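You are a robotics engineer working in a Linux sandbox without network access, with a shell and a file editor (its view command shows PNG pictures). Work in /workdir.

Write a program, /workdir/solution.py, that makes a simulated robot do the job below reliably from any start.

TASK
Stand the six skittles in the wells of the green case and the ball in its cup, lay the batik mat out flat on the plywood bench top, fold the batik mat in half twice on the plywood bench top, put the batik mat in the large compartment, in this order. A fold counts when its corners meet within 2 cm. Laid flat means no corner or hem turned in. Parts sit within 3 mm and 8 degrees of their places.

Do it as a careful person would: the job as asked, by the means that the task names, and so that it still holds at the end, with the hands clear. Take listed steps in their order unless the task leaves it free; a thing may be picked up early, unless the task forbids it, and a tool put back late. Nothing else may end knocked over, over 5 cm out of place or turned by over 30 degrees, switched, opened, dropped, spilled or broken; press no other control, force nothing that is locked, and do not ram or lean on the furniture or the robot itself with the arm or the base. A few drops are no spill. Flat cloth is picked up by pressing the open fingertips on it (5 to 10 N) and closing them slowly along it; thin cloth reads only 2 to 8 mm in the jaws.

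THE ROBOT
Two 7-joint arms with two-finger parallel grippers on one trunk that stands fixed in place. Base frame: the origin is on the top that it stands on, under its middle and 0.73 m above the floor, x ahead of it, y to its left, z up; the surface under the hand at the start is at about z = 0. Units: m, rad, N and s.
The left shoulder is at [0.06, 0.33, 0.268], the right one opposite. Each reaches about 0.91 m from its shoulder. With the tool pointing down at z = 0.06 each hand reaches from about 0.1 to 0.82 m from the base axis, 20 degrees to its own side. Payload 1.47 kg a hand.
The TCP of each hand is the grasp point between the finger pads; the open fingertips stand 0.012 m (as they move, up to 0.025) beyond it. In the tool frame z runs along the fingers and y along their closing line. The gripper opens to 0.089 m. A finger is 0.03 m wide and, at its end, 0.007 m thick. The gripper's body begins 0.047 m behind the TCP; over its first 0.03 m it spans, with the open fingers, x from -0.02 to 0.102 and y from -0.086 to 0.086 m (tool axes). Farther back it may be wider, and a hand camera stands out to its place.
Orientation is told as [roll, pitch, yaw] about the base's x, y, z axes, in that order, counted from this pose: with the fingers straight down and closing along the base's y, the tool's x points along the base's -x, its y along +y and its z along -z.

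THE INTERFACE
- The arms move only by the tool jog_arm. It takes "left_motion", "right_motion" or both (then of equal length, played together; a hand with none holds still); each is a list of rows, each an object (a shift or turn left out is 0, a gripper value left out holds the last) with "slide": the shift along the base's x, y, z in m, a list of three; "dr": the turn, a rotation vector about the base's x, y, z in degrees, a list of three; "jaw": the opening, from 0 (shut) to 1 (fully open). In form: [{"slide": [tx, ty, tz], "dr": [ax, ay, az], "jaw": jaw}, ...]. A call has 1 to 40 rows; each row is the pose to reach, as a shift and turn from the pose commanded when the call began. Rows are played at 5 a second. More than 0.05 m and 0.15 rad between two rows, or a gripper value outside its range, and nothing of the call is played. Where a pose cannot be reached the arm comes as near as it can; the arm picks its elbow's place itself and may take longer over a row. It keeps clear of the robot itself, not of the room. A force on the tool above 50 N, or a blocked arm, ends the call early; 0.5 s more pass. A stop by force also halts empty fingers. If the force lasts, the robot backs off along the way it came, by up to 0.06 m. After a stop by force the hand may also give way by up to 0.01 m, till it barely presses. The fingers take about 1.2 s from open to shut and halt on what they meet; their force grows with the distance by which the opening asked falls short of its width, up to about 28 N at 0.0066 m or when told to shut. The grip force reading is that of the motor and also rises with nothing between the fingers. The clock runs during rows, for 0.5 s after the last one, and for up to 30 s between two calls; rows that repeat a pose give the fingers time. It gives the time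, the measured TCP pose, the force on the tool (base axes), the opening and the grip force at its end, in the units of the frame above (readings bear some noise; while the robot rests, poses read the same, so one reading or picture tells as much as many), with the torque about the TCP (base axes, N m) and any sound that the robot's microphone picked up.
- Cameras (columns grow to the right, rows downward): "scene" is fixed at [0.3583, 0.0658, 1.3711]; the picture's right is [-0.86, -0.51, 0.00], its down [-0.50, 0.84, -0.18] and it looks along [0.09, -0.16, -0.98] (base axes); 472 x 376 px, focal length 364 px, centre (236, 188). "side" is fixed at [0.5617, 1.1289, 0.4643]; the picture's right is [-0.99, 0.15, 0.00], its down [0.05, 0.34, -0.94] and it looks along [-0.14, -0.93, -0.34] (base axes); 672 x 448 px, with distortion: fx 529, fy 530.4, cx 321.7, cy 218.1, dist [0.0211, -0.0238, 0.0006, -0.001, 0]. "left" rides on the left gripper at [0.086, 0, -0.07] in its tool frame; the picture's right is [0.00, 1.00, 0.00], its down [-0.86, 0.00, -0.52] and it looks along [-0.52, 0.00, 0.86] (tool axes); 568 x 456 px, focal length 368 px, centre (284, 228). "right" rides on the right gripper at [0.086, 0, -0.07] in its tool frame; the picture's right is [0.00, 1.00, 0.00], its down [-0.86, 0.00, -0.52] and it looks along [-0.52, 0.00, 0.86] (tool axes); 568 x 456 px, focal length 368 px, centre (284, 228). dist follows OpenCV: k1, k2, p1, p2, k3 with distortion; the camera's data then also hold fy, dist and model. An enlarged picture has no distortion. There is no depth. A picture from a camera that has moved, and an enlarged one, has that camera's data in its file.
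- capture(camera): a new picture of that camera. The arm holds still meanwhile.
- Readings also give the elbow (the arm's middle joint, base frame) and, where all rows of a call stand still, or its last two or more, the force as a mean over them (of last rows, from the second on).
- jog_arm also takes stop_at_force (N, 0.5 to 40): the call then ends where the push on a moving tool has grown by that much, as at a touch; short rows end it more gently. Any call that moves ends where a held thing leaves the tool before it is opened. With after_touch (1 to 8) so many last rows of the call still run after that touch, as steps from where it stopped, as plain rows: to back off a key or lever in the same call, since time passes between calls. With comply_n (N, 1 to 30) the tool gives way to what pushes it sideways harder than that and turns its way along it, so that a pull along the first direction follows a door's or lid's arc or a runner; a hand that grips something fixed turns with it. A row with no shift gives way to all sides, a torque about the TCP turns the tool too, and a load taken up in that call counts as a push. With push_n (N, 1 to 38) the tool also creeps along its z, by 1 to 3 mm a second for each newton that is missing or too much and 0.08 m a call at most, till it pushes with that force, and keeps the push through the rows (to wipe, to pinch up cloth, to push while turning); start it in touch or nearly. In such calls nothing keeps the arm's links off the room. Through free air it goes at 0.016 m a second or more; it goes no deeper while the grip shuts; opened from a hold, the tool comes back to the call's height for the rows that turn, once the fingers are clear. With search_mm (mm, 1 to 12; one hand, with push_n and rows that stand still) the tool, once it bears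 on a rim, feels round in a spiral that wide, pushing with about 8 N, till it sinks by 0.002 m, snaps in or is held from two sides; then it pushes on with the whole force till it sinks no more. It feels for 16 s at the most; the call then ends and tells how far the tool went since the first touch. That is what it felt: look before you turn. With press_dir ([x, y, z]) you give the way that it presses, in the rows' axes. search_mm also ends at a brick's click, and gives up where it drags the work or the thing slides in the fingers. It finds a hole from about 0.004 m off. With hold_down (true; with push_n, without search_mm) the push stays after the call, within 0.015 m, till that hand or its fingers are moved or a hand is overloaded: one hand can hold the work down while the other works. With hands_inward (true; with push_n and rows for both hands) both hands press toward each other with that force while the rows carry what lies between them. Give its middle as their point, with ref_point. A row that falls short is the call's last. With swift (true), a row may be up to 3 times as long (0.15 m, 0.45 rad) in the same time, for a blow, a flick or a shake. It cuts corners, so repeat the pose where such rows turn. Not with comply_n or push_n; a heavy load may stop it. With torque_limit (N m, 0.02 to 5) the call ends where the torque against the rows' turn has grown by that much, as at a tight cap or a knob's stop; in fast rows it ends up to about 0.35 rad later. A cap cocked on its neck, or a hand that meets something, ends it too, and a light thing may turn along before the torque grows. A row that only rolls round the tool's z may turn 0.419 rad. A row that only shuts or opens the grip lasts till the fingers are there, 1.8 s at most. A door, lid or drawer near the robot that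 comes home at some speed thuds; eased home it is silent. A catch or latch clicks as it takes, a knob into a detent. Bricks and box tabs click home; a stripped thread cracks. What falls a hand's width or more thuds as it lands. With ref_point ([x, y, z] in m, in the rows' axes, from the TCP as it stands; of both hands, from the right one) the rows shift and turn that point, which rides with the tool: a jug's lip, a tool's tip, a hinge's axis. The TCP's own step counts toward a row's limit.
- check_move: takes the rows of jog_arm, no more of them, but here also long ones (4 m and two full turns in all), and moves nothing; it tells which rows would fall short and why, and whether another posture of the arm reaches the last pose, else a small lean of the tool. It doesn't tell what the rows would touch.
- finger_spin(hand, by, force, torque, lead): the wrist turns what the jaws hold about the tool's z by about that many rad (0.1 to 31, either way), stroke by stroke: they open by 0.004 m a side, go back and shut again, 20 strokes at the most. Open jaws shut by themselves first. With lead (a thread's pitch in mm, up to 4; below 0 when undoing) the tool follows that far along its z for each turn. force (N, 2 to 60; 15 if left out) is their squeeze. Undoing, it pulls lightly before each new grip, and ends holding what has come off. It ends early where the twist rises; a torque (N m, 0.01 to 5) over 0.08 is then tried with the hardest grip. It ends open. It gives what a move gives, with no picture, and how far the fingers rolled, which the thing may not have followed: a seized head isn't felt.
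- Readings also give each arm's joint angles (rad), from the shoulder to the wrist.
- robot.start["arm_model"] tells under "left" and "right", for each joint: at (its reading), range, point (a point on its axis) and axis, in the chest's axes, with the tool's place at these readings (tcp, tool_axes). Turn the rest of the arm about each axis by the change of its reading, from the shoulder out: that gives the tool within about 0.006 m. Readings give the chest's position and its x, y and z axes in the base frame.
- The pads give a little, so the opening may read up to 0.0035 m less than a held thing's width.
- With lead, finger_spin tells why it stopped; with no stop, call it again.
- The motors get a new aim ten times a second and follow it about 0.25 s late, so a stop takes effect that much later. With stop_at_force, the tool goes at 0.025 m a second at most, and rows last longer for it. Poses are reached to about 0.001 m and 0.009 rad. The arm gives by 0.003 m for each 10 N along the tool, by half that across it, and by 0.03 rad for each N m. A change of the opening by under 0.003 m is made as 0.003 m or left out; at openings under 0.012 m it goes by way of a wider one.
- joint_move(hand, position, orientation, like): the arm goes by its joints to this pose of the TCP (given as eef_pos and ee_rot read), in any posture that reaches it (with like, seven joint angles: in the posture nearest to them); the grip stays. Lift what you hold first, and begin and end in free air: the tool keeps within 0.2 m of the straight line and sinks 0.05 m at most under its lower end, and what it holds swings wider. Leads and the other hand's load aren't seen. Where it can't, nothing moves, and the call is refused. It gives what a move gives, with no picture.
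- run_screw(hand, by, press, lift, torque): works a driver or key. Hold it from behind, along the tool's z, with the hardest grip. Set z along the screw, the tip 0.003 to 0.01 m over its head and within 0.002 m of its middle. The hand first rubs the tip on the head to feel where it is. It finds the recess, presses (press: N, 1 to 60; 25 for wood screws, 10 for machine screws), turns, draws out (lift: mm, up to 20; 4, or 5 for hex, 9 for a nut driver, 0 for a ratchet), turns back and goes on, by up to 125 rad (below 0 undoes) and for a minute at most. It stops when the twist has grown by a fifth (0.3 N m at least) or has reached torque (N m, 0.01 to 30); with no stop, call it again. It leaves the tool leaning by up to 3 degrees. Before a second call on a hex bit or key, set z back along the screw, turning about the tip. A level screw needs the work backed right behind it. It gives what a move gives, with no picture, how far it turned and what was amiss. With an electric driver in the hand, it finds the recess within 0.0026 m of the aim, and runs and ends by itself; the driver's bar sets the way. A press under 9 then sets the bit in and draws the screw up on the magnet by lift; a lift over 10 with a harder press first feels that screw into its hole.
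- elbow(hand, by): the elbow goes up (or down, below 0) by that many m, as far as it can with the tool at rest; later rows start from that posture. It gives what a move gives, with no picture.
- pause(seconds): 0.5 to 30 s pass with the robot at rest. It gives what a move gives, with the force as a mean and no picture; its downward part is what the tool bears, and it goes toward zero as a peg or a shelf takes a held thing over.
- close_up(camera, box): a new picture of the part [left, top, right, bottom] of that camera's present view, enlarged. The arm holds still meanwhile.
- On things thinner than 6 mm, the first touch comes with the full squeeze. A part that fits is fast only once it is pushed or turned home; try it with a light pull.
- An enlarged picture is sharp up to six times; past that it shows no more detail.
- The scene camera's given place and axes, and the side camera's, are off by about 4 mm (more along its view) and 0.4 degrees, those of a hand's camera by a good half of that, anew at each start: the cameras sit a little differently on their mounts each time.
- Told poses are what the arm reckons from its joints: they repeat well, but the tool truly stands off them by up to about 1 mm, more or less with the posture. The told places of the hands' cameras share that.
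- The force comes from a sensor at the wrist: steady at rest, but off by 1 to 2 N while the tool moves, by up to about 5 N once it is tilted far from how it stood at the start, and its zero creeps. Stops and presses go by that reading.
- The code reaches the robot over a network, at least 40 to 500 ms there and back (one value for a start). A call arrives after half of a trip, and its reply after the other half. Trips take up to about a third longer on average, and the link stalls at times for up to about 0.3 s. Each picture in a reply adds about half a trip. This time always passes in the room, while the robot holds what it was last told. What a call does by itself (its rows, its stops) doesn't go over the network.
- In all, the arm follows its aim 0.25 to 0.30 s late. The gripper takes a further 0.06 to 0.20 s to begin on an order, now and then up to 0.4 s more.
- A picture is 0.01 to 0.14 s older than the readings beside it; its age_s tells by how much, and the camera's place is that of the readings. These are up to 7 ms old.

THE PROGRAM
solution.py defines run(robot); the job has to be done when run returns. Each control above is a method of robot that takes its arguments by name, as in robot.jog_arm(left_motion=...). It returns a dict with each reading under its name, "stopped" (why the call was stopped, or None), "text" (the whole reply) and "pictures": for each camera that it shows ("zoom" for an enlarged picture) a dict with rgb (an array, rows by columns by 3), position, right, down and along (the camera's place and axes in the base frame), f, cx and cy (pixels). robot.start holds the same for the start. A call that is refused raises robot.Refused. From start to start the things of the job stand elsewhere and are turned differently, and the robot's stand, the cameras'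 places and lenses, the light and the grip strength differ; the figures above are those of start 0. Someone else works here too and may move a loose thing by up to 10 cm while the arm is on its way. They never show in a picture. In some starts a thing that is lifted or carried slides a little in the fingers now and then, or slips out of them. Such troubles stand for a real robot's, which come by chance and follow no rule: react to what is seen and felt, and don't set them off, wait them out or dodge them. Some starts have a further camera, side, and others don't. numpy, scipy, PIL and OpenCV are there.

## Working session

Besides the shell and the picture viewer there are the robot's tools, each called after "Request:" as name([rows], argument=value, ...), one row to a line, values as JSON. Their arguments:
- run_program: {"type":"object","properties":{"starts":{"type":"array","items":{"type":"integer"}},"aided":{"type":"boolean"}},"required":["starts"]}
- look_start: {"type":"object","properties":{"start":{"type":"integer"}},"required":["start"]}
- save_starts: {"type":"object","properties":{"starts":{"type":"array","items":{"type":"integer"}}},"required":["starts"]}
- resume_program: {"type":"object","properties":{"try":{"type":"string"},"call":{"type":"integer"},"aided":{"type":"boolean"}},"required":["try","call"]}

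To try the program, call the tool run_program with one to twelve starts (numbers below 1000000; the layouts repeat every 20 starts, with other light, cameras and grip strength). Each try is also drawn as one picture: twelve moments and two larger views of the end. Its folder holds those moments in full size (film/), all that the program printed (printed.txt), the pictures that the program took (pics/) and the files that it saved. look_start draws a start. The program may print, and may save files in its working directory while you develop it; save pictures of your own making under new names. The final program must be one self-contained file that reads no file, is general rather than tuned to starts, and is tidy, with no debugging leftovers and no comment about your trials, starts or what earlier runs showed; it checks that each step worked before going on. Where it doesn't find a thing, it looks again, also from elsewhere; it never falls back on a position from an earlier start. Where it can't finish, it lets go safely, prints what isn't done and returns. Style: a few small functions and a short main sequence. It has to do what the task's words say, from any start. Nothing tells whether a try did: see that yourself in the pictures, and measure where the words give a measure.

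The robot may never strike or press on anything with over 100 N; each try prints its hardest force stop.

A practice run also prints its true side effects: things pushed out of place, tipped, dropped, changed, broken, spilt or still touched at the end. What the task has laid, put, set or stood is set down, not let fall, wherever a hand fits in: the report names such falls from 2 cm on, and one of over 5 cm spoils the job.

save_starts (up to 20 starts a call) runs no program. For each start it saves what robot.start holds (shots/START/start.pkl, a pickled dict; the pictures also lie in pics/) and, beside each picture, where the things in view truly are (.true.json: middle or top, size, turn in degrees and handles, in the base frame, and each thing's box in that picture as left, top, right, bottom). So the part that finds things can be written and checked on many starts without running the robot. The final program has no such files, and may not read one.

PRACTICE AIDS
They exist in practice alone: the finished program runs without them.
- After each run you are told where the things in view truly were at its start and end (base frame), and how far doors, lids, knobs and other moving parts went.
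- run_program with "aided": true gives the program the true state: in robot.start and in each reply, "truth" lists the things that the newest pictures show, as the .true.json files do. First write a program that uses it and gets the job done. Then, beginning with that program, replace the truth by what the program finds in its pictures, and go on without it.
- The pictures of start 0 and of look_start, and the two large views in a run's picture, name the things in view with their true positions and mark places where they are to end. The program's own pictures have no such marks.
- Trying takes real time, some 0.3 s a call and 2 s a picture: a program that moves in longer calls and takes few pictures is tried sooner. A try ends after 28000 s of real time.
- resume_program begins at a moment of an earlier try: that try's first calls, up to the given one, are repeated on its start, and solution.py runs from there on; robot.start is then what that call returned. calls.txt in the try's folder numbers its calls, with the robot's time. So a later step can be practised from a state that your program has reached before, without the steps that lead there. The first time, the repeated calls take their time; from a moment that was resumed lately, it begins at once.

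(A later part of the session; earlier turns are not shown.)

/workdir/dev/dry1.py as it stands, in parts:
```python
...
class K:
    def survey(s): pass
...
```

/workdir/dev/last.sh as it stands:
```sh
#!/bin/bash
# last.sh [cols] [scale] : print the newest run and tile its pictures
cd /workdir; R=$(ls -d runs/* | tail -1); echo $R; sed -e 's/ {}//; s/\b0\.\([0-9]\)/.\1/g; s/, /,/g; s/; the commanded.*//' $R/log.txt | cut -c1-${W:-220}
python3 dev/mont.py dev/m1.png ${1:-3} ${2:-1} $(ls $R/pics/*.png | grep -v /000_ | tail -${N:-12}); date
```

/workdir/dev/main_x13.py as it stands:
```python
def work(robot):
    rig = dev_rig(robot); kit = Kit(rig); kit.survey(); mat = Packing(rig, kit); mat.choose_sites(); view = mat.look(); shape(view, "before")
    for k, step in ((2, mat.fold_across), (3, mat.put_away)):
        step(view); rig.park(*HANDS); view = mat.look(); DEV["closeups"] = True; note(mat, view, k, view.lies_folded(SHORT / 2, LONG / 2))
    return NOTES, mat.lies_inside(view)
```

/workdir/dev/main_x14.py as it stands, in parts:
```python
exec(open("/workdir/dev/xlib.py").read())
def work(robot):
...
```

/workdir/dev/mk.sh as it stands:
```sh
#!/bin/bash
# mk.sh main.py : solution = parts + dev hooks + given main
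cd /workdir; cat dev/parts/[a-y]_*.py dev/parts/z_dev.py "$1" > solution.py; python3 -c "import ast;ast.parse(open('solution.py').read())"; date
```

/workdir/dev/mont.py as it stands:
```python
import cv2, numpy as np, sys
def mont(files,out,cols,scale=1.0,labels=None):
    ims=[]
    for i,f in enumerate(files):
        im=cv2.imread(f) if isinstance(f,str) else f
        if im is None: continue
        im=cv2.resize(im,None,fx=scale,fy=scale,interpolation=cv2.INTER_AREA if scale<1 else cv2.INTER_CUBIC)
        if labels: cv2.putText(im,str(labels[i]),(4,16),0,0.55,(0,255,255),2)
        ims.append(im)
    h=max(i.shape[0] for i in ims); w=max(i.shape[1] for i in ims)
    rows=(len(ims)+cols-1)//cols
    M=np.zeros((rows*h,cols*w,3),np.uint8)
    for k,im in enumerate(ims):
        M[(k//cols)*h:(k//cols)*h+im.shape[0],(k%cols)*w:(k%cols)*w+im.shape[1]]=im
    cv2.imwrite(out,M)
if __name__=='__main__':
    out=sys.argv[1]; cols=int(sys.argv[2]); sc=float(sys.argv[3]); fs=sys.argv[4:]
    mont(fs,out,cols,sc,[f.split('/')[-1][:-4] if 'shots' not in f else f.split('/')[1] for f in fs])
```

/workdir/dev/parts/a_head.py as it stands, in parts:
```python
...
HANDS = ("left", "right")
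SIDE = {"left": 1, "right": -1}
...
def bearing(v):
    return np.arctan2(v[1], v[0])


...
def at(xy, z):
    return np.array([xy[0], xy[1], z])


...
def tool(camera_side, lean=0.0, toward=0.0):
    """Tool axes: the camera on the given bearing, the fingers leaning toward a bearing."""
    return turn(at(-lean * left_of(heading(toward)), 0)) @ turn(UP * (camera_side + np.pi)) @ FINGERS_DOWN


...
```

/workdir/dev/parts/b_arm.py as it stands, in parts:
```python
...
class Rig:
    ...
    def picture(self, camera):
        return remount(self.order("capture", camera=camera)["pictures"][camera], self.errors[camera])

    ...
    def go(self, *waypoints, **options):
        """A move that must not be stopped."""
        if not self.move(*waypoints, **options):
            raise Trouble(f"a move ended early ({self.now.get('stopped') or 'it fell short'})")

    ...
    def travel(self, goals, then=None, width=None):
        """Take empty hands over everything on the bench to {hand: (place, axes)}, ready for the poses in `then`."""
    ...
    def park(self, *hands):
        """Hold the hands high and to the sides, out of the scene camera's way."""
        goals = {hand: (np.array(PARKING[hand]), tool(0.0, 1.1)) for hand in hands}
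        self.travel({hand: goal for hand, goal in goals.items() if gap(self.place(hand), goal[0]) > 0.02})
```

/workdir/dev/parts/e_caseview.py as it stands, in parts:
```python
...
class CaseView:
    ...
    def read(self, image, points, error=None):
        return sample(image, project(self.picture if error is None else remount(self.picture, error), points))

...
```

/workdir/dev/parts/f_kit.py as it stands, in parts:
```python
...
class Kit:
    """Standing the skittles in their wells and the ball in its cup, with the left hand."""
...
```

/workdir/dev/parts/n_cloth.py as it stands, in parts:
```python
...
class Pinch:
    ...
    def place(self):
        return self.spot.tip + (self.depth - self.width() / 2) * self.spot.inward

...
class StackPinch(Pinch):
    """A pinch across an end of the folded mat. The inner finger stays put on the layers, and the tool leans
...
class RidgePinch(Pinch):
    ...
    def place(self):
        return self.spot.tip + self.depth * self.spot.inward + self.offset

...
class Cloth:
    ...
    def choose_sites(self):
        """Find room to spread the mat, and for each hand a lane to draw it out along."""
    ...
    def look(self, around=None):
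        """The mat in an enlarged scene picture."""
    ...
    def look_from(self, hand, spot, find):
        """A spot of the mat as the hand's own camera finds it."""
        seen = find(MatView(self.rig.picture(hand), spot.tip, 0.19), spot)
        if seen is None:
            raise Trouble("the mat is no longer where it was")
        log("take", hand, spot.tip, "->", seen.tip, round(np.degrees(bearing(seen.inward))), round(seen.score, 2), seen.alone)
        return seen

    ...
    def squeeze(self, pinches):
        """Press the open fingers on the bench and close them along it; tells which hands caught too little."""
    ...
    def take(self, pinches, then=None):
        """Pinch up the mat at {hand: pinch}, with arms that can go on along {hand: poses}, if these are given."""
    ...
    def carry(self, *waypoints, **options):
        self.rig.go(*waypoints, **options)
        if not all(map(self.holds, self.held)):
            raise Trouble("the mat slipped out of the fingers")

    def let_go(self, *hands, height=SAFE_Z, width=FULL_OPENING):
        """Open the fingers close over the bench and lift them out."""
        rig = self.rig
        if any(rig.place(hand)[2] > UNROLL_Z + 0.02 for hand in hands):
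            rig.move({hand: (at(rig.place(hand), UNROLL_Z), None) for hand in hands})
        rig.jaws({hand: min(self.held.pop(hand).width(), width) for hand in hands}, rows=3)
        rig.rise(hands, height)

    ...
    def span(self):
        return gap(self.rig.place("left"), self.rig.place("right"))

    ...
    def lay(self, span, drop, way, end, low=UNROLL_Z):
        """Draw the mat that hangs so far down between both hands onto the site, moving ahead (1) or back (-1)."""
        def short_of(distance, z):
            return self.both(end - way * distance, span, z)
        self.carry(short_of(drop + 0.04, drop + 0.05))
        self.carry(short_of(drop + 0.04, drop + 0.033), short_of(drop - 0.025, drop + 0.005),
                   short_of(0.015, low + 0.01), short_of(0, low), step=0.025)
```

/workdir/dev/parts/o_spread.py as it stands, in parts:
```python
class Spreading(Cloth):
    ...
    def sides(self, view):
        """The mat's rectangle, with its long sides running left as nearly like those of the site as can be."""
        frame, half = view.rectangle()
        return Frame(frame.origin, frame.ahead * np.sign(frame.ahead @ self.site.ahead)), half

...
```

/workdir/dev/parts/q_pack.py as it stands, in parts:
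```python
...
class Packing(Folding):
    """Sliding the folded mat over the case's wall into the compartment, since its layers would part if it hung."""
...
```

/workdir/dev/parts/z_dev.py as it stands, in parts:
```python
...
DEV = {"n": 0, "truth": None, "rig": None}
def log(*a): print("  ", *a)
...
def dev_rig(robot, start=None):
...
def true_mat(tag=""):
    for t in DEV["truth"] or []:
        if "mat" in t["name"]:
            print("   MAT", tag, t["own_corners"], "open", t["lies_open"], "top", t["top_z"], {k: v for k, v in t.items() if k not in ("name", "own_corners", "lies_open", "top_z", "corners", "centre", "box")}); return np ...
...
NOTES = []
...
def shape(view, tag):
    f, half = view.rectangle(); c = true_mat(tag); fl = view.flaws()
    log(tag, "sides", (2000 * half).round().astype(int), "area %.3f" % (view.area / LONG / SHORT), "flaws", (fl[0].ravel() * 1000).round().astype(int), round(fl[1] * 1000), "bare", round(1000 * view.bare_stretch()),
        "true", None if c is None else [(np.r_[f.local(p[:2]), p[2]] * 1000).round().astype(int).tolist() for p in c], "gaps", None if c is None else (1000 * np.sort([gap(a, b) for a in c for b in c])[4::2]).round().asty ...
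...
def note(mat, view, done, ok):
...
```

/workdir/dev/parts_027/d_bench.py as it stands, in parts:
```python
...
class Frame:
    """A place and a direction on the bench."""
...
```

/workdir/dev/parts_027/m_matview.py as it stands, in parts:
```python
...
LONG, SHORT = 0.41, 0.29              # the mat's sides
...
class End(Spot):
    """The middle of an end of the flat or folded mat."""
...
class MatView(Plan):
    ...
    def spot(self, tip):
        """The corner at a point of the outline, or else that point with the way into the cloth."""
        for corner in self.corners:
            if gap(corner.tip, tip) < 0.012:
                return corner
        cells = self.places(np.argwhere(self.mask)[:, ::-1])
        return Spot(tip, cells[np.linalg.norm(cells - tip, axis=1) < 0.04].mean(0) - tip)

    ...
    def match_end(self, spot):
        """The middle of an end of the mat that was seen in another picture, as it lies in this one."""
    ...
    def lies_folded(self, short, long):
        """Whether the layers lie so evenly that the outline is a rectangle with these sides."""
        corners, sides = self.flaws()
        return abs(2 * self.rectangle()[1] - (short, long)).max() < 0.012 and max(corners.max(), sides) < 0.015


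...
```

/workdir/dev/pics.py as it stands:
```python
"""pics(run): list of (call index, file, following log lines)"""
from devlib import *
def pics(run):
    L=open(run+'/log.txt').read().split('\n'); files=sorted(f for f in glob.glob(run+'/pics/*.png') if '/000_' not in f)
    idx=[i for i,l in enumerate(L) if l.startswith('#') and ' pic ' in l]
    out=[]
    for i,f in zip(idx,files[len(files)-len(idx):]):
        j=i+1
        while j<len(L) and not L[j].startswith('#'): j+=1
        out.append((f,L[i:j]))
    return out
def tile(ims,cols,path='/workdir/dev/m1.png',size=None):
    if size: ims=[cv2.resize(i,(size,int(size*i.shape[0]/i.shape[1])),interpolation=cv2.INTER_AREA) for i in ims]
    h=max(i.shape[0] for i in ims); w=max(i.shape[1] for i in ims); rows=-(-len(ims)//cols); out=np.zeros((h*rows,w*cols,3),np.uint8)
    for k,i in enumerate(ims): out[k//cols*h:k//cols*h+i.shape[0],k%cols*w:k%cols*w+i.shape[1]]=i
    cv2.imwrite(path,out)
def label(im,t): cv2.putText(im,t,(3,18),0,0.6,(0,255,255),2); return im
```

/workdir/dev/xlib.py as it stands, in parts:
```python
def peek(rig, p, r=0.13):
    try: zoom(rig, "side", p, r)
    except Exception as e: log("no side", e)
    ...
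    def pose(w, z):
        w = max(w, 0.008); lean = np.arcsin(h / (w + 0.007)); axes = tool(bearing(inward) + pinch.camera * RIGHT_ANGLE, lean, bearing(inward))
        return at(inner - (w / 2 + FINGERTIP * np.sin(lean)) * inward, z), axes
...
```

View /workdir/dev/m1.png

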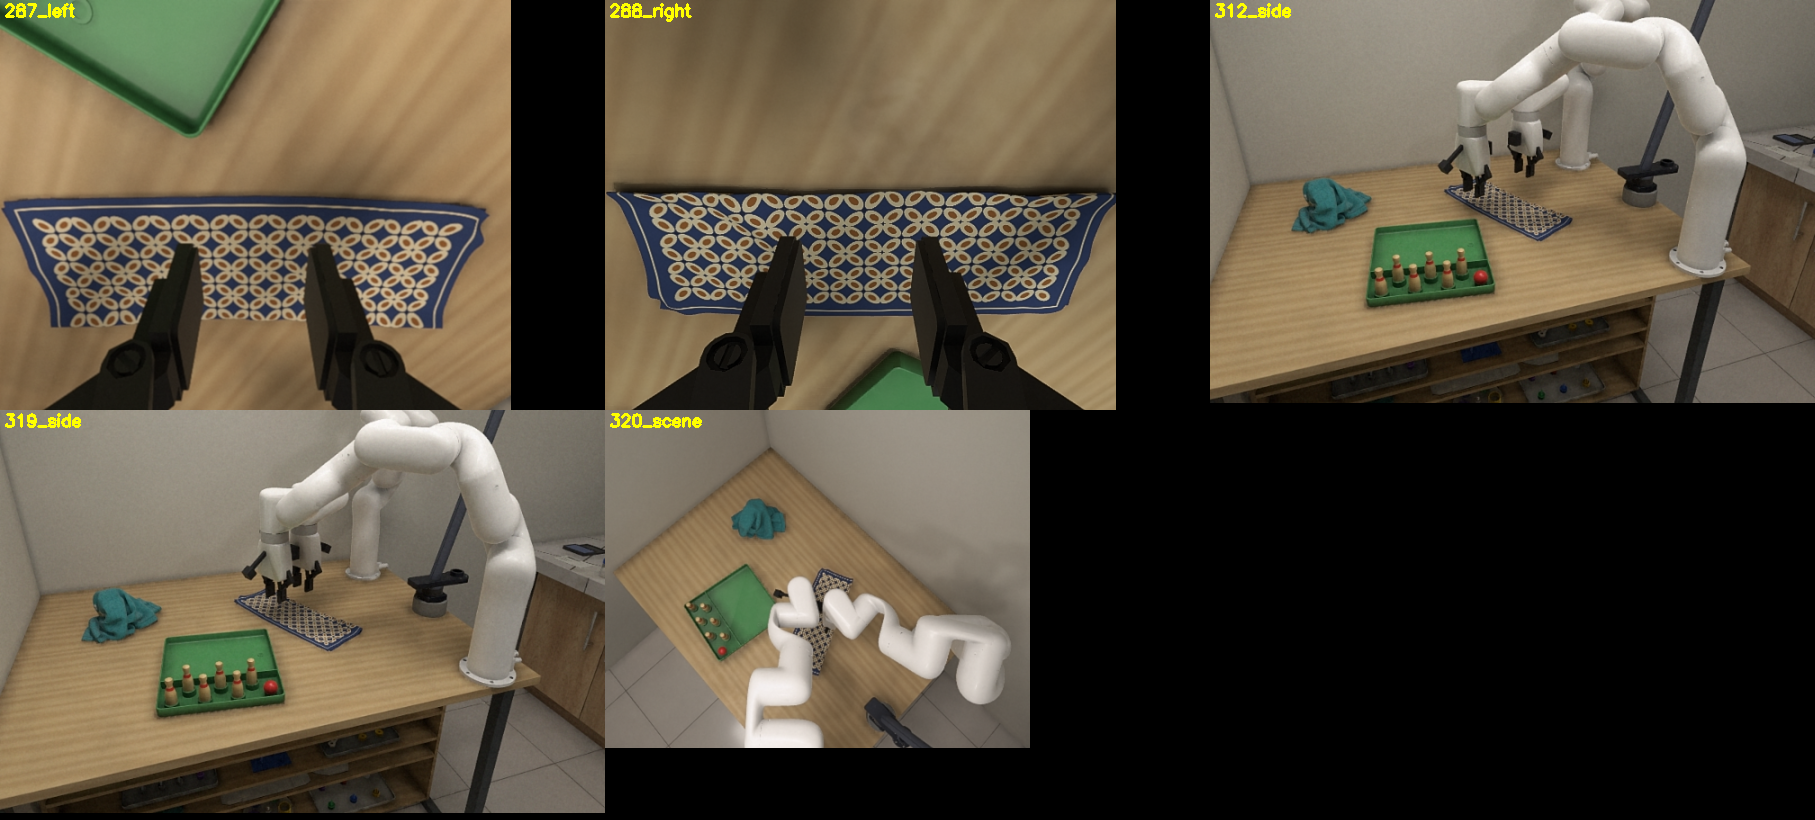

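```bash
cd /workdir/dev; cp -r parts parts_034; cat > main_x15.py <<'E'
exec(open("/workdir/dev/xlib.py").read())
class CrossPinch(RidgePinch):
    lean, thinnest = 0.17, 0.0014
    def axes(self, inward):
        return tool(bearing(-inward), self.lean, bearing(inward))
def work(robot):
    rig = dev_rig(robot); kit = Kit(rig); kit.survey(); mat = Packing(rig, kit); mat.choose_sites(); view = mat.look(); shape(view, "before")
    frame, (short, long) = mat.sides(view)
    pinches = {h: CrossPinch(End(frame(s * short, 0), -s * frame.ahead, long), s, 0.018) for h, s in SIDE.items()}
    wide = {h: (at(frame(s * 0.11, 0), 0.2), pinches[h].axes(pinches[h].spot.inward)) for h, s in SIDE.items()}
    rig.travel(wide, {h: [pinches[h].pose(z) for z in (0.1, 0.03, 0.25)] for h in HANDS}, 0.04)
    for h, p in pinches.items(): p.spot = mat.look_from(h, p.spot, p.find)
    mat.held.update(pinches); log("missed", mat.squeeze(pinches)); peek(rig, at(frame.origin, 0.03), 0.2); rig.picture("left"); rig.picture("right")
    mat.carry({h: (at(rig.place(h), 0.15), None) for h in HANDS}, step=0.02); peek(rig, at(frame.origin, 0.08), 0.2)
    mat.carry({h: (at(rig.place(h), 0.25), None) for h in HANDS}, step=0.02); peek(rig, at(frame.origin, 0.12), 0.2); true_mat("hang")
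    mat.site = Frame(frame.origin, -frame.left)
    mat.lay(mat.span(), 0.187, 1, 0.1, 0.04); peek(rig, at(frame.origin, 0.03), 0.2)
    mat.let_go(*HANDS); rig.go({h: (at(frame(s * 0.12, -0.1), 0.2), None) for h, s in SIDE.items()}); rig.park(*HANDS); view = mat.look(); DEV["closeups"] = True; note(mat, view, 2, view.lies_folded(SHORT / 2, LONG / 2))
    return NOTES
E
./mk.sh dev/main_x15.py
```

```text
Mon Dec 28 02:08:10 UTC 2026
```

Request:
resume_program(try="027_start30", call=235, aided=true)

```text
start 30: the program ran to its end; ended at 476 s after 43 calls; force stops 0; side effects: none; picture: runs/037_start30/film.png
truly, at the start (base frame, m): green game case middle [0.667, 0.127, 0.012], turned 172.0 degrees; red ball middle [0.556, 0.092, 0.02], turned 172.0 degrees; wooden skittle middle [0.755, 0.11, 0.041], turned 172.0 degrees; wooden skittle middle [0.687, 0.114, 0.041], turned 172.0 degrees; wooden skittle middle [0.621, 0.128, 0.041], turned 172.0 degrees; wooden skittle middle [0.738, 0.021, 0.041], turned 172.0 degrees; wooden skittle middle [0.672, 0.036, 0.041], turned 172.0 degrees; wooden skittle middle [0.604, 0.04, 0.041], turned 172.0 degrees; batik mat middle [0.438, 0.165, 0.021], its own corners [[0.494, 0.091, 0.001], [0.332, 0.145, 0.001], [0.384, 0.111, 0.019], [0.538, 0.197, 0.001]], 22% lying open; plywood bench top top [0.546, -0.058, 0.0], turned -180.0 degrees; large compartment top [0.66, 0.079, 0.004], turned 172.0 degrees
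truly, at the end (base frame, m): green game case middle [0.667, 0.127, 0.012], turned 172.0 degrees; red ball middle [0.577, 0.258, 0.024], turned -177.0 degrees; wooden skittle middle [0.787, 0.234, 0.041], turned 172.0 degrees; wooden skittle middle [0.748, 0.197, 0.041], turned 172.0 degrees; wooden skittle middle [0.678, 0.206, 0.041], turned 172.0 degrees; wooden skittle middle [0.609, 0.216, 0.041], turned 172.0 degrees; wooden skittle middle [0.649, 0.253, 0.041], turned 172.0 degrees; wooden skittle middle [0.718, 0.243, 0.041], turned 172.0 degrees; batik mat middle [0.426, -0.105, 0.004], its own corners [[0.417, 0.004, 0.002], [0.455, 0.026, 0.002], [0.482, 0.018, 0.001], [0.424, -0.023, 0.001]], 30% lying open; plywood bench top top [0.546, -0.058, 0.0], turned -180.0 degrees; large compartment top [0.66, 0.079, 0.004], turned 172.0 degrees; teal t-shirt middle [0.895, -0.201, 0.032], its own corners (two of the hem, then the upper outer ends) [[0.891, -0.122, 0.001], [0.899, -0.194, 0.001], [0.797, -0.25, 0.001], [0.972, -0.146, 0.001]], the middle of its top edge [0.873, -0.285, 0.005], 20% lying open
Trouble("the left hand can't reach [ 0.51 -0.16  0.19]")
```

```bash
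cd /workdir; N=9 W=230 dev/last.sh 3 0.9 | tail -52
```

```text
   take left [ .481 -.064] -> [ .474 -.054] -155 .0 False
#10 pic {'camera': 'right'}
   take right [ .352 -.124] -> [ .354 -.131] 25 .0 False
#11 t432.2 jog_a L [ .457 -.061  .058] r[   0  -10 -155] F[.3,.0,-.1] o39.6 c0.23 s0.0 R [ .369 -.123  .058] r[  0 -10  25] F[-.1,.1,.2] o40.3 c0.01 s0.8
#12 t433.5 elbow R [ .369 -.123  .058] r[  0 -10  25] F[.1,-.2,.1] o40.3 c0.08 s0.5
#13 t435.5 jog_a L [ .457 -.062  .03 ] r[   0  -10 -155] F[.2,.0,-.1] o39.6 c0.24 s0.0 R [ .37  -.122  .03 ] r[  0 -10  25] F[-.1,.1,.1] o40.3 c0.09 s0.4
#14 t437.6 jog_a L [ .458 -.063  .028] r[   0  -10 -155] F[-.8,1.6,7.7] o40.3 c0.24 s0.0 R [ .372 -.122  .028] r[  0 -10  25] F[-.6,.5,6.9] o40.3 c0.09 s0.4
#15 t447.2 jog_a L [ .458 -.065  .029] r[   1  -10 -155] F[-.8,-1.0,8.3] o5.9 c0.24 s0.0 R [ .372 -.122  .029] r[  0 -10  25] F[.1,.6,7.7] o4.3 c0.09 s0.4
#16 t448.1 jog_a L [ .455 -.062  .041] r[  -1  -10 -155] F[-.6,-1.5,.2] o5.2 c0.23 s0.0 R [ .37  -.123  .044] r[ 0 -9 25] F[1.2,1.0,-.3] o4.3 c0.09 s0.4
   missed []
#17 pic {'camera': 'side'}
#18 pic {'camera': 'side','box': [208,144,433,294]}
#19 pic {'camera': 'left'}
#20 pic {'camera': 'right'}
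#21 t451.4 jog_a L [ .456 -.062  .15 ] r[   0  -10 -155] F[-.7,-.6,-.2] o4.9 c0.22 s0.0 R [ .371 -.123  .151] r[  0 -10  25] F[.5,.6,-.4] o4.3 c0.06 s0.7
#22 pic {'camera': 'side','box': [206,125,435,278]}
#23 t453.5 jog_a L [ .456 -.062  .25 ] r[   0  -10 -155] F[-.4,-.8,-.5] o4.9 c0.22 s0.0 R [ .371 -.123  .25 ] r[  0 -10  25] F[.3,1.0,-.4] o4.3 c0.04 s0.9
#24 pic {'camera': 'side','box': [204,110,436,265]}
   MAT hang [[.439,-.071,.028],[.48,-.046,.022],[.486,-.022,.053],[.447,-.08,.034]] open .07 top .238
#25 t456.3 jog_a L [.41  .042 .237] r[   0  -10 -155] F[-.6,-.3,-.3] o4.9 c0.22 s0.0 R [ .316 -.002  .237] r[ 0 -9 25] F[.5,.4,-.1] o4.3 c0.02 s1.2
#26 t457.4 joint R [ .316 -.003  .237] r[ 0 -9 25] F[.4,.3,-.3] o4.3 c0.03 s1.1
#27 t459.3 jog_a L [.419 .024 .211] r[   0  -10 -155] F[-.8,-.3,.1] o4.9 c0.22 s0.0 R [ .325 -.02   .212] r[  0 -10  25] F[.6,.5,-.4] o4.3 c0.02 s1.1
#28 t460.3 jog_a L [.429 .004 .201] r[   0  -10 -155] F[-.8,-.5,-.4] o4.9 c0.22 s0.0 R [ .333 -.041  .201] r[  0 -10  25] F[.5,.0,-.3] o4.3 c0.02 s1.1
#29 t461.8 jog_a L [ .438 -.016  .192] r[   0  -10 -155] F[-.8,-.4,-.1] o3.6 c0.22 s0.0 R [ .343 -.06   .192] r[  0 -10  25] F[1.0,.6,-.4] o4.3 c0.01 s1.1
#30 t462.8 jog_a L [ .445 -.031  .177] r[   0  -10 -155] F[-1.0,-.6,.8] o3.6 c0.22 s0.0 R [ .349 -.074  .176] r[  0 -10  25] F[1.5,.6,-.2] o4.3 c0.01 s1.1
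#31 t463.8 jog_a L [ .451 -.045  .161] r[   0  -10 -155] F[-.5,-.4,.4] o3.6 c0.22 s0.0 R [ .356 -.089  .161] r[  0 -10  25] F[1.1,.5,-.4] o4.3 c0.00 s1.1
#32 t464.7 jog_a L [ .459 -.06   .145] r[   0  -10 -155] F[-1.3,-.9,.3] o3.6 c0.23 s0.0 R [ .364 -.105  .144] r[  0 -10  25] F[1.1,.5,.1] o4.3 c0.00 s1.0
#33 t466.2 elbow R [ .364 -.105  .144] r[  0 -10  25] F[1.1,.5,-.1] o4.3 c0.11 s0.5
#34 t467.6 jog_a L [ .478 -.105  .097] r[   0  -10 -155] F[-.9,-.3,.2] o3.6 c0.23 s0.0 R [ .384 -.148  .098] r[  0 -10  25] F[1.1,.3,-.1] o4.3 c0.11 s0.4
#35 t468.5 jog_a L [ .487 -.12   .083] r[   0  -10 -155] F[-1.2,-.5,.7] o3.6 c0.24 s0.0 R [ .391 -.164  .082] r[  0 -10  25] F[1.8,.9,.1] o4.3 c0.12 s0.3
#36 t470.0 elbow R [ .391 -.164  .081] r[  0 -10  25] F[1.3,.6,-.3] o4.3 c0.04 s0.7
#37 t471.3 jog_a L [ .507 -.163  .041] r[   0  -10 -155] F[-1.0,-.2,2.8] o3.6 c0.20 s0.1 R [ .412 -.207  .04 ] r[  0 -10  25] F[1.1,1.0,.0] o4.3 c0.07 s0.6
#38 pic {'camera': 'side','box': [208,144,433,294]}
#39 t474.4 jog_a L [ .507 -.164  .04 ] r[  -1  -10 -155] F[.0,-.2,.0] o40.3 c0.19 s0.1 R [ .411 -.207  .04 ] r[  0 -10  25] F[-.1,.2,-.1] o40.0 c0.07 s0.6
#40 t476.1 jog_a L [ .507 -.163  .19 ] r[   0  -10 -155] F[-.5,.5,.6] o40.3 c0.22 s0.1 R [ .411 -.208  .19 ] r[  0 -10  25] F[.2,.2,.3] o40.0 c0.03 s0.8
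Traceback (most recent call last):
  File "solution.py",line 1640,in main
    try: note = work(robot)
                ~~~~^^^^^^^
  File "solution.py",line 1688,in work
    mat.let_go(*HANDS); rig.go({h: (at(frame(s * .12,-.1),.2),None) for h,s in SIDE.items()}); rig.park(*HANDS); view = mat.look(); DEV["closeups"] = True; note(mat,view,2,view.lies_folded(SHORT / 2,LONG / 2))
                        ~~~~~~^^^^^^^^^^^^^^^^^^^^^^^^^^^^^^^^^^^^^^^^^^^^^^^^^^^^^^^^^^^^^^^^^^^^^^
  File "solution.py",line 318,in go
    if not self.move(*waypoints,**options):
           ~~~~~~~~~^^^^^^^^^^^^^^^^^^^^^^^
  File "solution.py",line 303,in move
    self.swing(hand,self.pose(hand),path)
    ~~~~~~~~~~^^^^^^^^^^^^^^^^^^^^^^^^^^^^^
  File "solution.py",line 276,in swing
    raise Trouble(f"the {hand} hand can't reach {np.round(pose[0],2)}")
<run_path>.Trouble: the left hand can't reach [ .51 -.16  .19]
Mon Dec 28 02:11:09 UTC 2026
```

View /workdir/dev/m1.png

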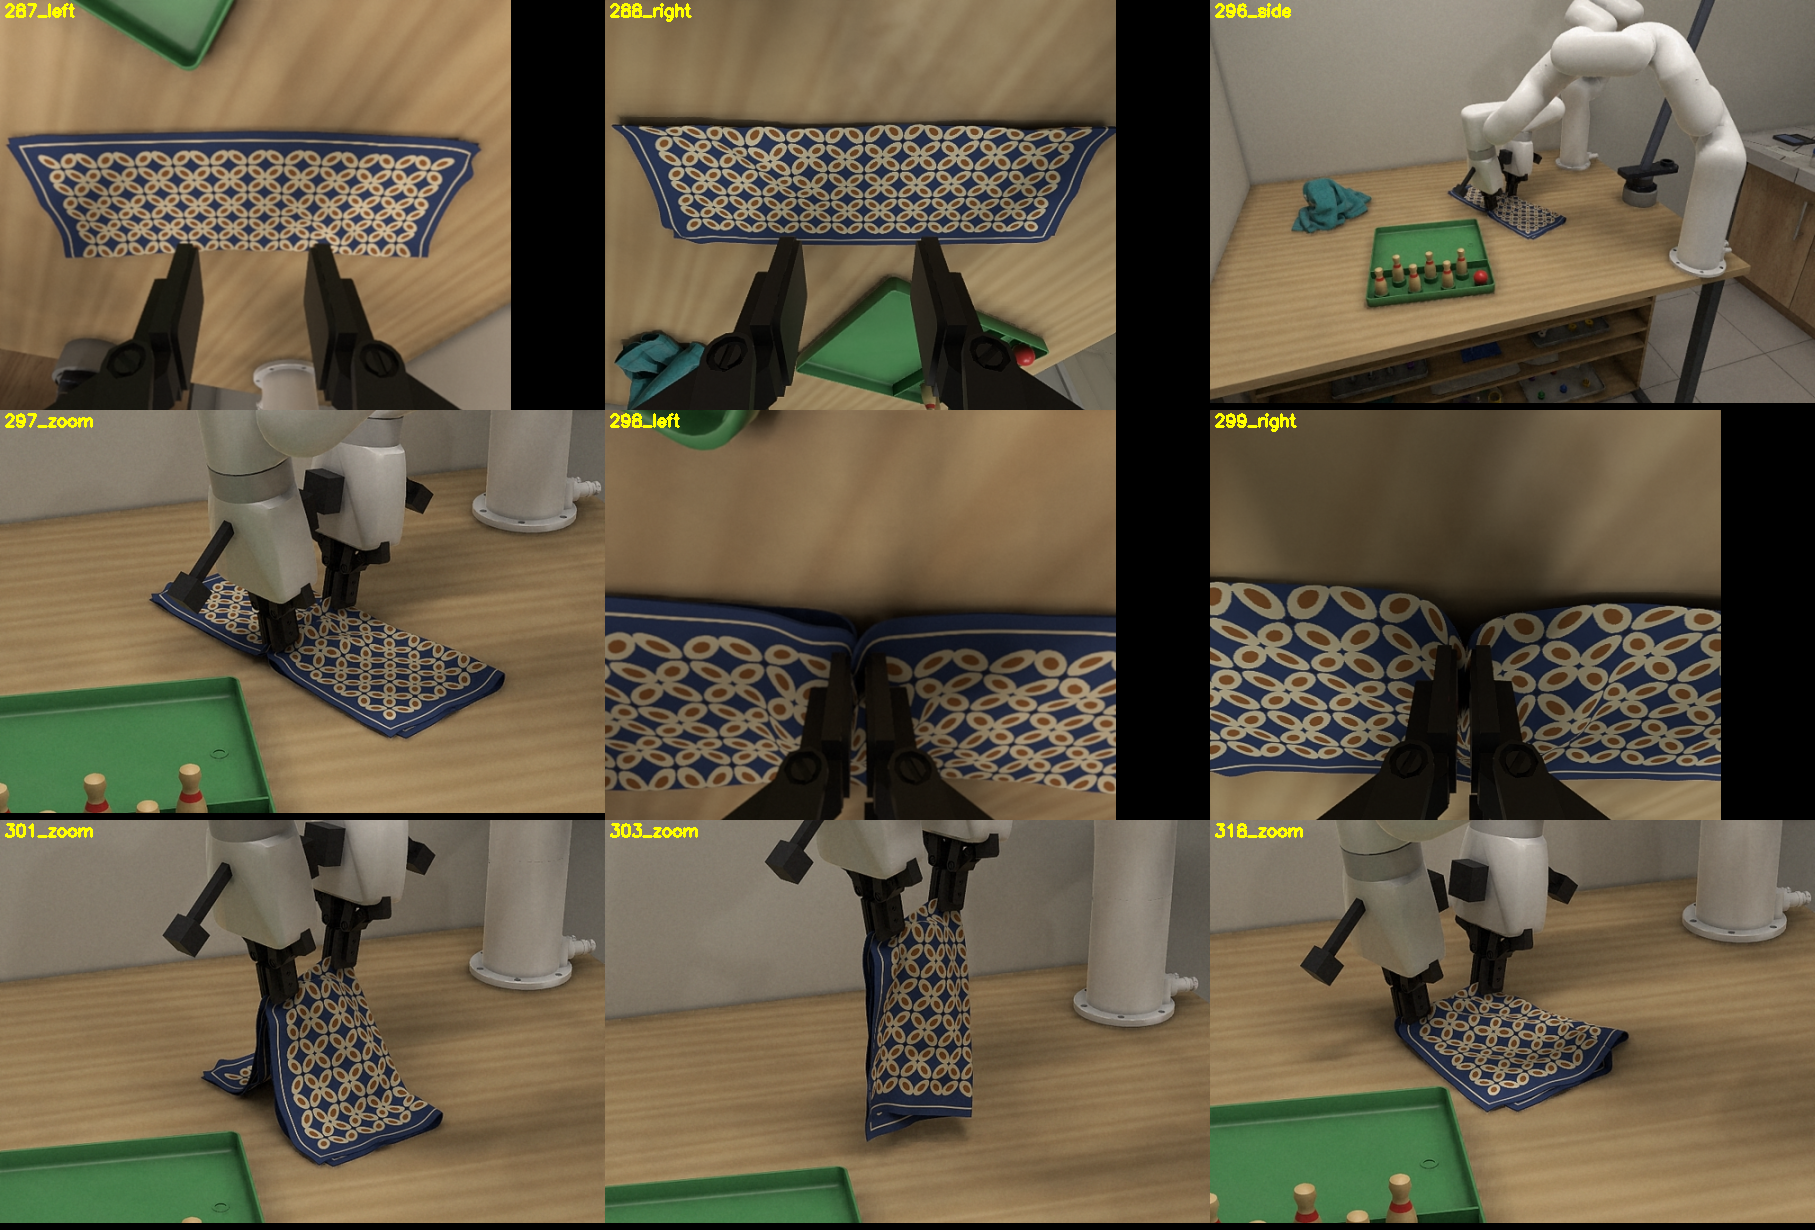

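```bash
cd /workdir/dev; cat > main_x16.py <<'E'
exec(open("/workdir/dev/xlib.py").read())
def variant():
    n = int(open("/workdir/dev/counter").read()); open("/workdir/dev/counter", "w").write(str(n + 1)); return n
def work(robot):
    off, depth = [(0.045, 0.032), (0.025, 0.032)][variant()]
    rig = dev_rig(robot); kit = Kit(rig); kit.survey(); mat = Packing(rig, kit); mat.choose_sites(); view = mat.look(); shape(view, "before")
    frame, (short, long) = mat.sides(view)
    def find(view, spot):
        end = view.match_end(End(spot.tip - off * frame.ahead, spot.inward, short)); return End(end.tip + off * frame.ahead, end.inward, short)
    pinch = StackPinch(End(frame(off, -long), frame.left, short), -1, depth, 2); pinch.find = find
    mat.take({"right": pinch}); rig.picture("right")
    start, target = rig.place("right")[:2], End(pinch.spot.tip + 2 * long * frame.left, -frame.left, short)
    def arc(*stations):
        end = target.tip + (pinch.depth + 0.011) * target.inward + 0.002 * frame.ahead
        return ({"right": (at(start + share * (end - start), z), None)} for share, z in stations)
    mat.carry(*arc((0.2, 0.11), (0.5, 0.17), (0.7, 0.16)), step=0.025); peek(rig, at(frame.origin, 0.06), 0.2)
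    target = mat.look_from("right", target, find)
    mat.carry(*arc((0.9, 0.11), (1.0, 0.07)), step=0.02); peek(rig, at(frame.origin, 0.06), 0.2); rig.picture("right")
    mat.let_go("right"); rig.park(*HANDS); view = mat.look(); DEV["closeups"] = True; note(mat, view, 2, view.lies_folded(SHORT / 2, LONG / 2))
    return NOTES
E
echo 0 > counter; ./mk.sh dev/main_x16.py
```

```text
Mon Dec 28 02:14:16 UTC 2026
```

Request:
resume_program(try="027_start30", call=235, aided=true)

```text
start 30: the program ran to its end; ended at 497 s after 48 calls; force stops 0; side effects: none; picture: runs/038_start30/film.png
truly, at the start (base frame, m): green game case middle [0.667, 0.127, 0.012], turned 172.0 degrees; red ball middle [0.556, 0.092, 0.02], turned 172.0 degrees; wooden skittle middle [0.755, 0.11, 0.041], turned 172.0 degrees; wooden skittle middle [0.687, 0.114, 0.041], turned 172.0 degrees; wooden skittle middle [0.621, 0.128, 0.041], turned 172.0 degrees; wooden skittle middle [0.738, 0.021, 0.041], turned 172.0 degrees; wooden skittle middle [0.672, 0.036, 0.041], turned 172.0 degrees; wooden skittle middle [0.604, 0.04, 0.041], turned 172.0 degrees; batik mat middle [0.438, 0.165, 0.021], its own corners [[0.494, 0.091, 0.001], [0.332, 0.145, 0.001], [0.384, 0.111, 0.019], [0.538, 0.197, 0.001]], 22% lying open; plywood bench top top [0.546, -0.058, 0.0], turned -180.0 degrees; large compartment top [0.66, 0.079, 0.004], turned 172.0 degrees
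truly, at the end (base frame, m): green game case middle [0.667, 0.127, 0.012], turned 172.0 degrees; red ball middle [0.577, 0.258, 0.024], turned -177.0 degrees; wooden skittle middle [0.787, 0.234, 0.041], turned 172.0 degrees; wooden skittle middle [0.748, 0.197, 0.041], turned 172.0 degrees; wooden skittle middle [0.678, 0.206, 0.041], turned 172.0 degrees; wooden skittle middle [0.609, 0.216, 0.041], turned 172.0 degrees; wooden skittle middle [0.649, 0.253, 0.041], turned 172.0 degrees; wooden skittle middle [0.718, 0.243, 0.041], turned 172.0 degrees; batik mat middle [0.376, 0.006, 0.007], its own corners [[0.398, 0.104, 0.017], [0.382, 0.123, 0.002], [0.391, 0.12, 0.002], [0.382, 0.113, 0.024]], 26% lying open; plywood bench top top [0.546, -0.058, 0.0], turned -180.0 degrees; large compartment top [0.66, 0.079, 0.004], turned 172.0 degrees
['G29/25']
```

Request:
resume_program(try="027_start30", call=235, aided=true)

```text
start 30: the program ran to its end; ended at 462 s after 34 calls; force stops 0; side effects: none; picture: runs/039_start30/film.png
truly, at the start (base frame, m): green game case middle [0.667, 0.127, 0.012], turned 172.0 degrees; red ball middle [0.556, 0.092, 0.02], turned 172.0 degrees; wooden skittle middle [0.755, 0.11, 0.041], turned 172.0 degrees; wooden skittle middle [0.687, 0.114, 0.041], turned 172.0 degrees; wooden skittle middle [0.621, 0.128, 0.041], turned 172.0 degrees; wooden skittle middle [0.738, 0.021, 0.041], turned 172.0 degrees; wooden skittle middle [0.672, 0.036, 0.041], turned 172.0 degrees; wooden skittle middle [0.604, 0.04, 0.041], turned 172.0 degrees; batik mat middle [0.438, 0.165, 0.021], its own corners [[0.494, 0.091, 0.001], [0.332, 0.145, 0.001], [0.384, 0.111, 0.019], [0.538, 0.197, 0.001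]], 22% lying open; plywood bench top top [0.546, -0.058, 0.0], turned -180.0 degrees; large compartment top [0.66, 0.079, 0.004], turned 172.0 degrees
truly, at the end (base frame, m): green game case middle [0.667, 0.127, 0.012], turned 172.0 degrees; red ball middle [0.577, 0.258, 0.024], turned -177.0 degrees; wooden skittle middle [0.787, 0.234, 0.041], turned 172.0 degrees; wooden skittle middle [0.748, 0.197, 0.041], turned 172.0 degrees; wooden skittle middle [0.678, 0.206, 0.041], turned 172.0 degrees; wooden skittle middle [0.609, 0.216, 0.041], turned 172.0 degrees; wooden skittle middle [0.649, 0.253, 0.041], turned 172.0 degrees; wooden skittle middle [0.718, 0.243, 0.041], turned 172.0 degrees; batik mat middle [0.368, 0.009, 0.004], its own corners [[0.391, 0.122, 0.016], [0.382, 0.124, 0.001], [0.39, 0.122, 0.001], [0.382, 0.129, 0.012]], 26% lying open; plywood bench top top [0.546, -0.058, 0.0], turned -180.0 degrees; large compartment top [0.66, 0.079, 0.004], turned 172.0 degrees
['G18/11']
```

```bash
cd /workdir; grep -h "   step2" runs/03[89]_start30/log.txt; python3 dev/mont.py dev/m1.png 7 0.5 $(for r in runs/03[89]_start30; do ls $r/pics/*.png | tail -8 | sed 6d; done)
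```

```text
   step2 sides [143 195] area 0.237 flaws [9 2 2 6] 7 bare 299 true [[67, 85, 17], [61, 109, 2], [68, 103, 2], [56, 100, 24]] gaps [ 9 20 23 24 25 29]
   step2 sides [145 202] area 0.248 flaws [2 7 1 7] 6 bare 316 true [[66, 101, 16], [59, 106, 1], [65, 101, 1], [61, 111, 12]] gaps [ 8 12 12 15 15 18]
```

View /workdir/dev/m1.png

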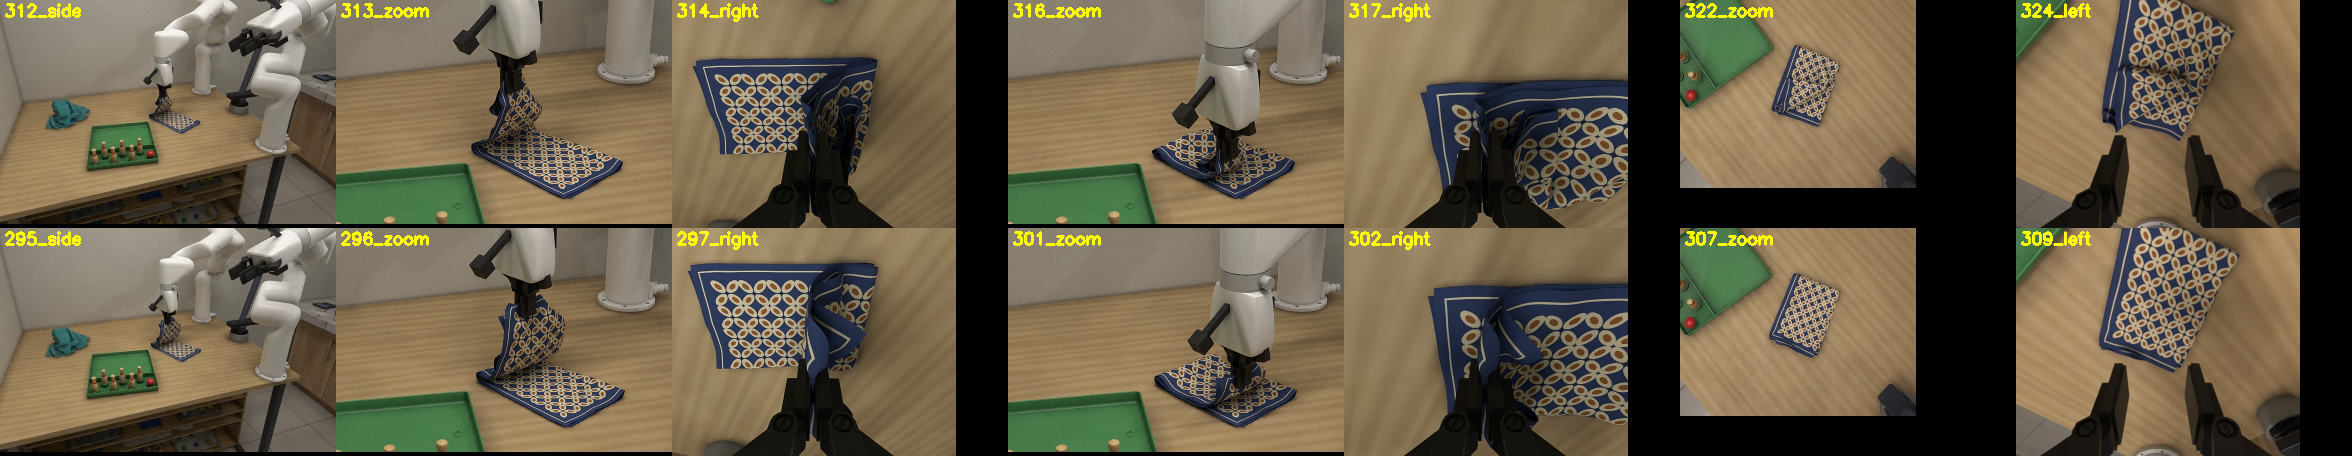

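```bash
cd /workdir/dev; cat > t7.py <<'E'
from pics import *
ims=[]
for n in map(int,sys.argv[2:]):
    run=f'/workdir/runs/{sys.argv[1]}_start{n}'
    P=pics(run); k0=[k for k,(f,l) in enumerate(P) if any('site' in x for x in l)][0]; c=0
    for f,l in P[k0:]:
        t=' '.join(l)
        if 'take' in t or 'area' in t:
            ims.append(label(cv2.imread(f),f"{n} {l[0].split()[0]} {'L' if 'take left' in t else 'R' if 'take right' in t else ''}")); c+=1
            if c==12: break
    ims+=[np.zeros_like(ims[0])]*(12-c)
tile(ims,6,size=330)
E
python3 t7.py 034 34 38 32; for n in 34 38; do grep -E "take|span|tail|MAT laid|Looking" ../runs/034_start$n/log.txt | head -14 | cut -c1-170; done
```

```text
   take left [0.383 0.018] -> [0.383 0.015] 109 0.49 False
   take left [0.383 0.015] -> [0.386 0.003] 113 0.46 False
   tail [ 0.388 -0.037] 1.0 True 0.2982191104089953
   take right [ 0.388 -0.037] -> [ 0.387 -0.038] 74 1.0 True
   tail [0.374 0.091] 1.0 True 0.40094693915262897
   take left [0.374 0.091] -> [0.376 0.085] -142 1.0 True
   span 0.4201108782214524
   take left [0.38  0.025] -> [0.378 0.023] -133 1.0 True
   span 0.3533134302570453
   MAT laid [[0.169, 0.001, 0.003], [0.433, -0.317, 0.001], [0.604, -0.167, 0.035], [0.401, 0.113, 0.037]] open 0.84 top 0.05 {}
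   take left [0.443 0.111] -> [0.445 0.112] -144 0.0 False
   take right [ 0.586 -0.134] -> [ 0.589 -0.133] -142 0.0 False
   span 0.3105560174912088
   MAT laid [[0.163, 0.029, 0.003], [0.377, -0.307, 0.001], [0.549, -0.189, 0.056], [0.411, 0.112, 0.047]] open 0.78 top 0.061 {}
   take left [0.263 0.196] -> [0.265 0.198] -6 0.01 False
   tail [ 0.421 -0.05 ] 0.93748623 True 0.2965846783381409
   take right [ 0.421 -0.05 ] -> [ 0.423 -0.051] 62 1.0 True
   tail [0.458 0.174] 0.9989368 True 0.46616311271144173
   take left [0.458 0.174] -> [0.457 0.175] -79 1.0 True
   span 0.4790693582353186
   take right [ 0.509 -0.091] -> [ 0.511 -0.09 ] -159 1.0 True
   span 0.3560480164247513
   MAT laid [[0.362, -0.319, 0.001], [0.255, 0.073, 0.018], [0.458, 0.133, 0.04], [0.596, -0.184, 0.041]] open 0.82 top 0.05 {}
   take left [0.476 0.109] -> [0.477 0.11 ] 175 0.0 False
   take right [ 0.604 -0.153] -> [ 0.606 -0.151] -161 0.0 False
   span 0.3090214555657908
   MAT laid [[0.411, -0.307, 0.001], [0.359, 0.049, 0.001], [0.434, 0.131, 0.034], [0.606, -0.187, 0.035]] open 0.67 top 0.055 {}
   take right [ 0.408 -0.304] -> [ 0.411 -0.306] 82 0.95 True
```

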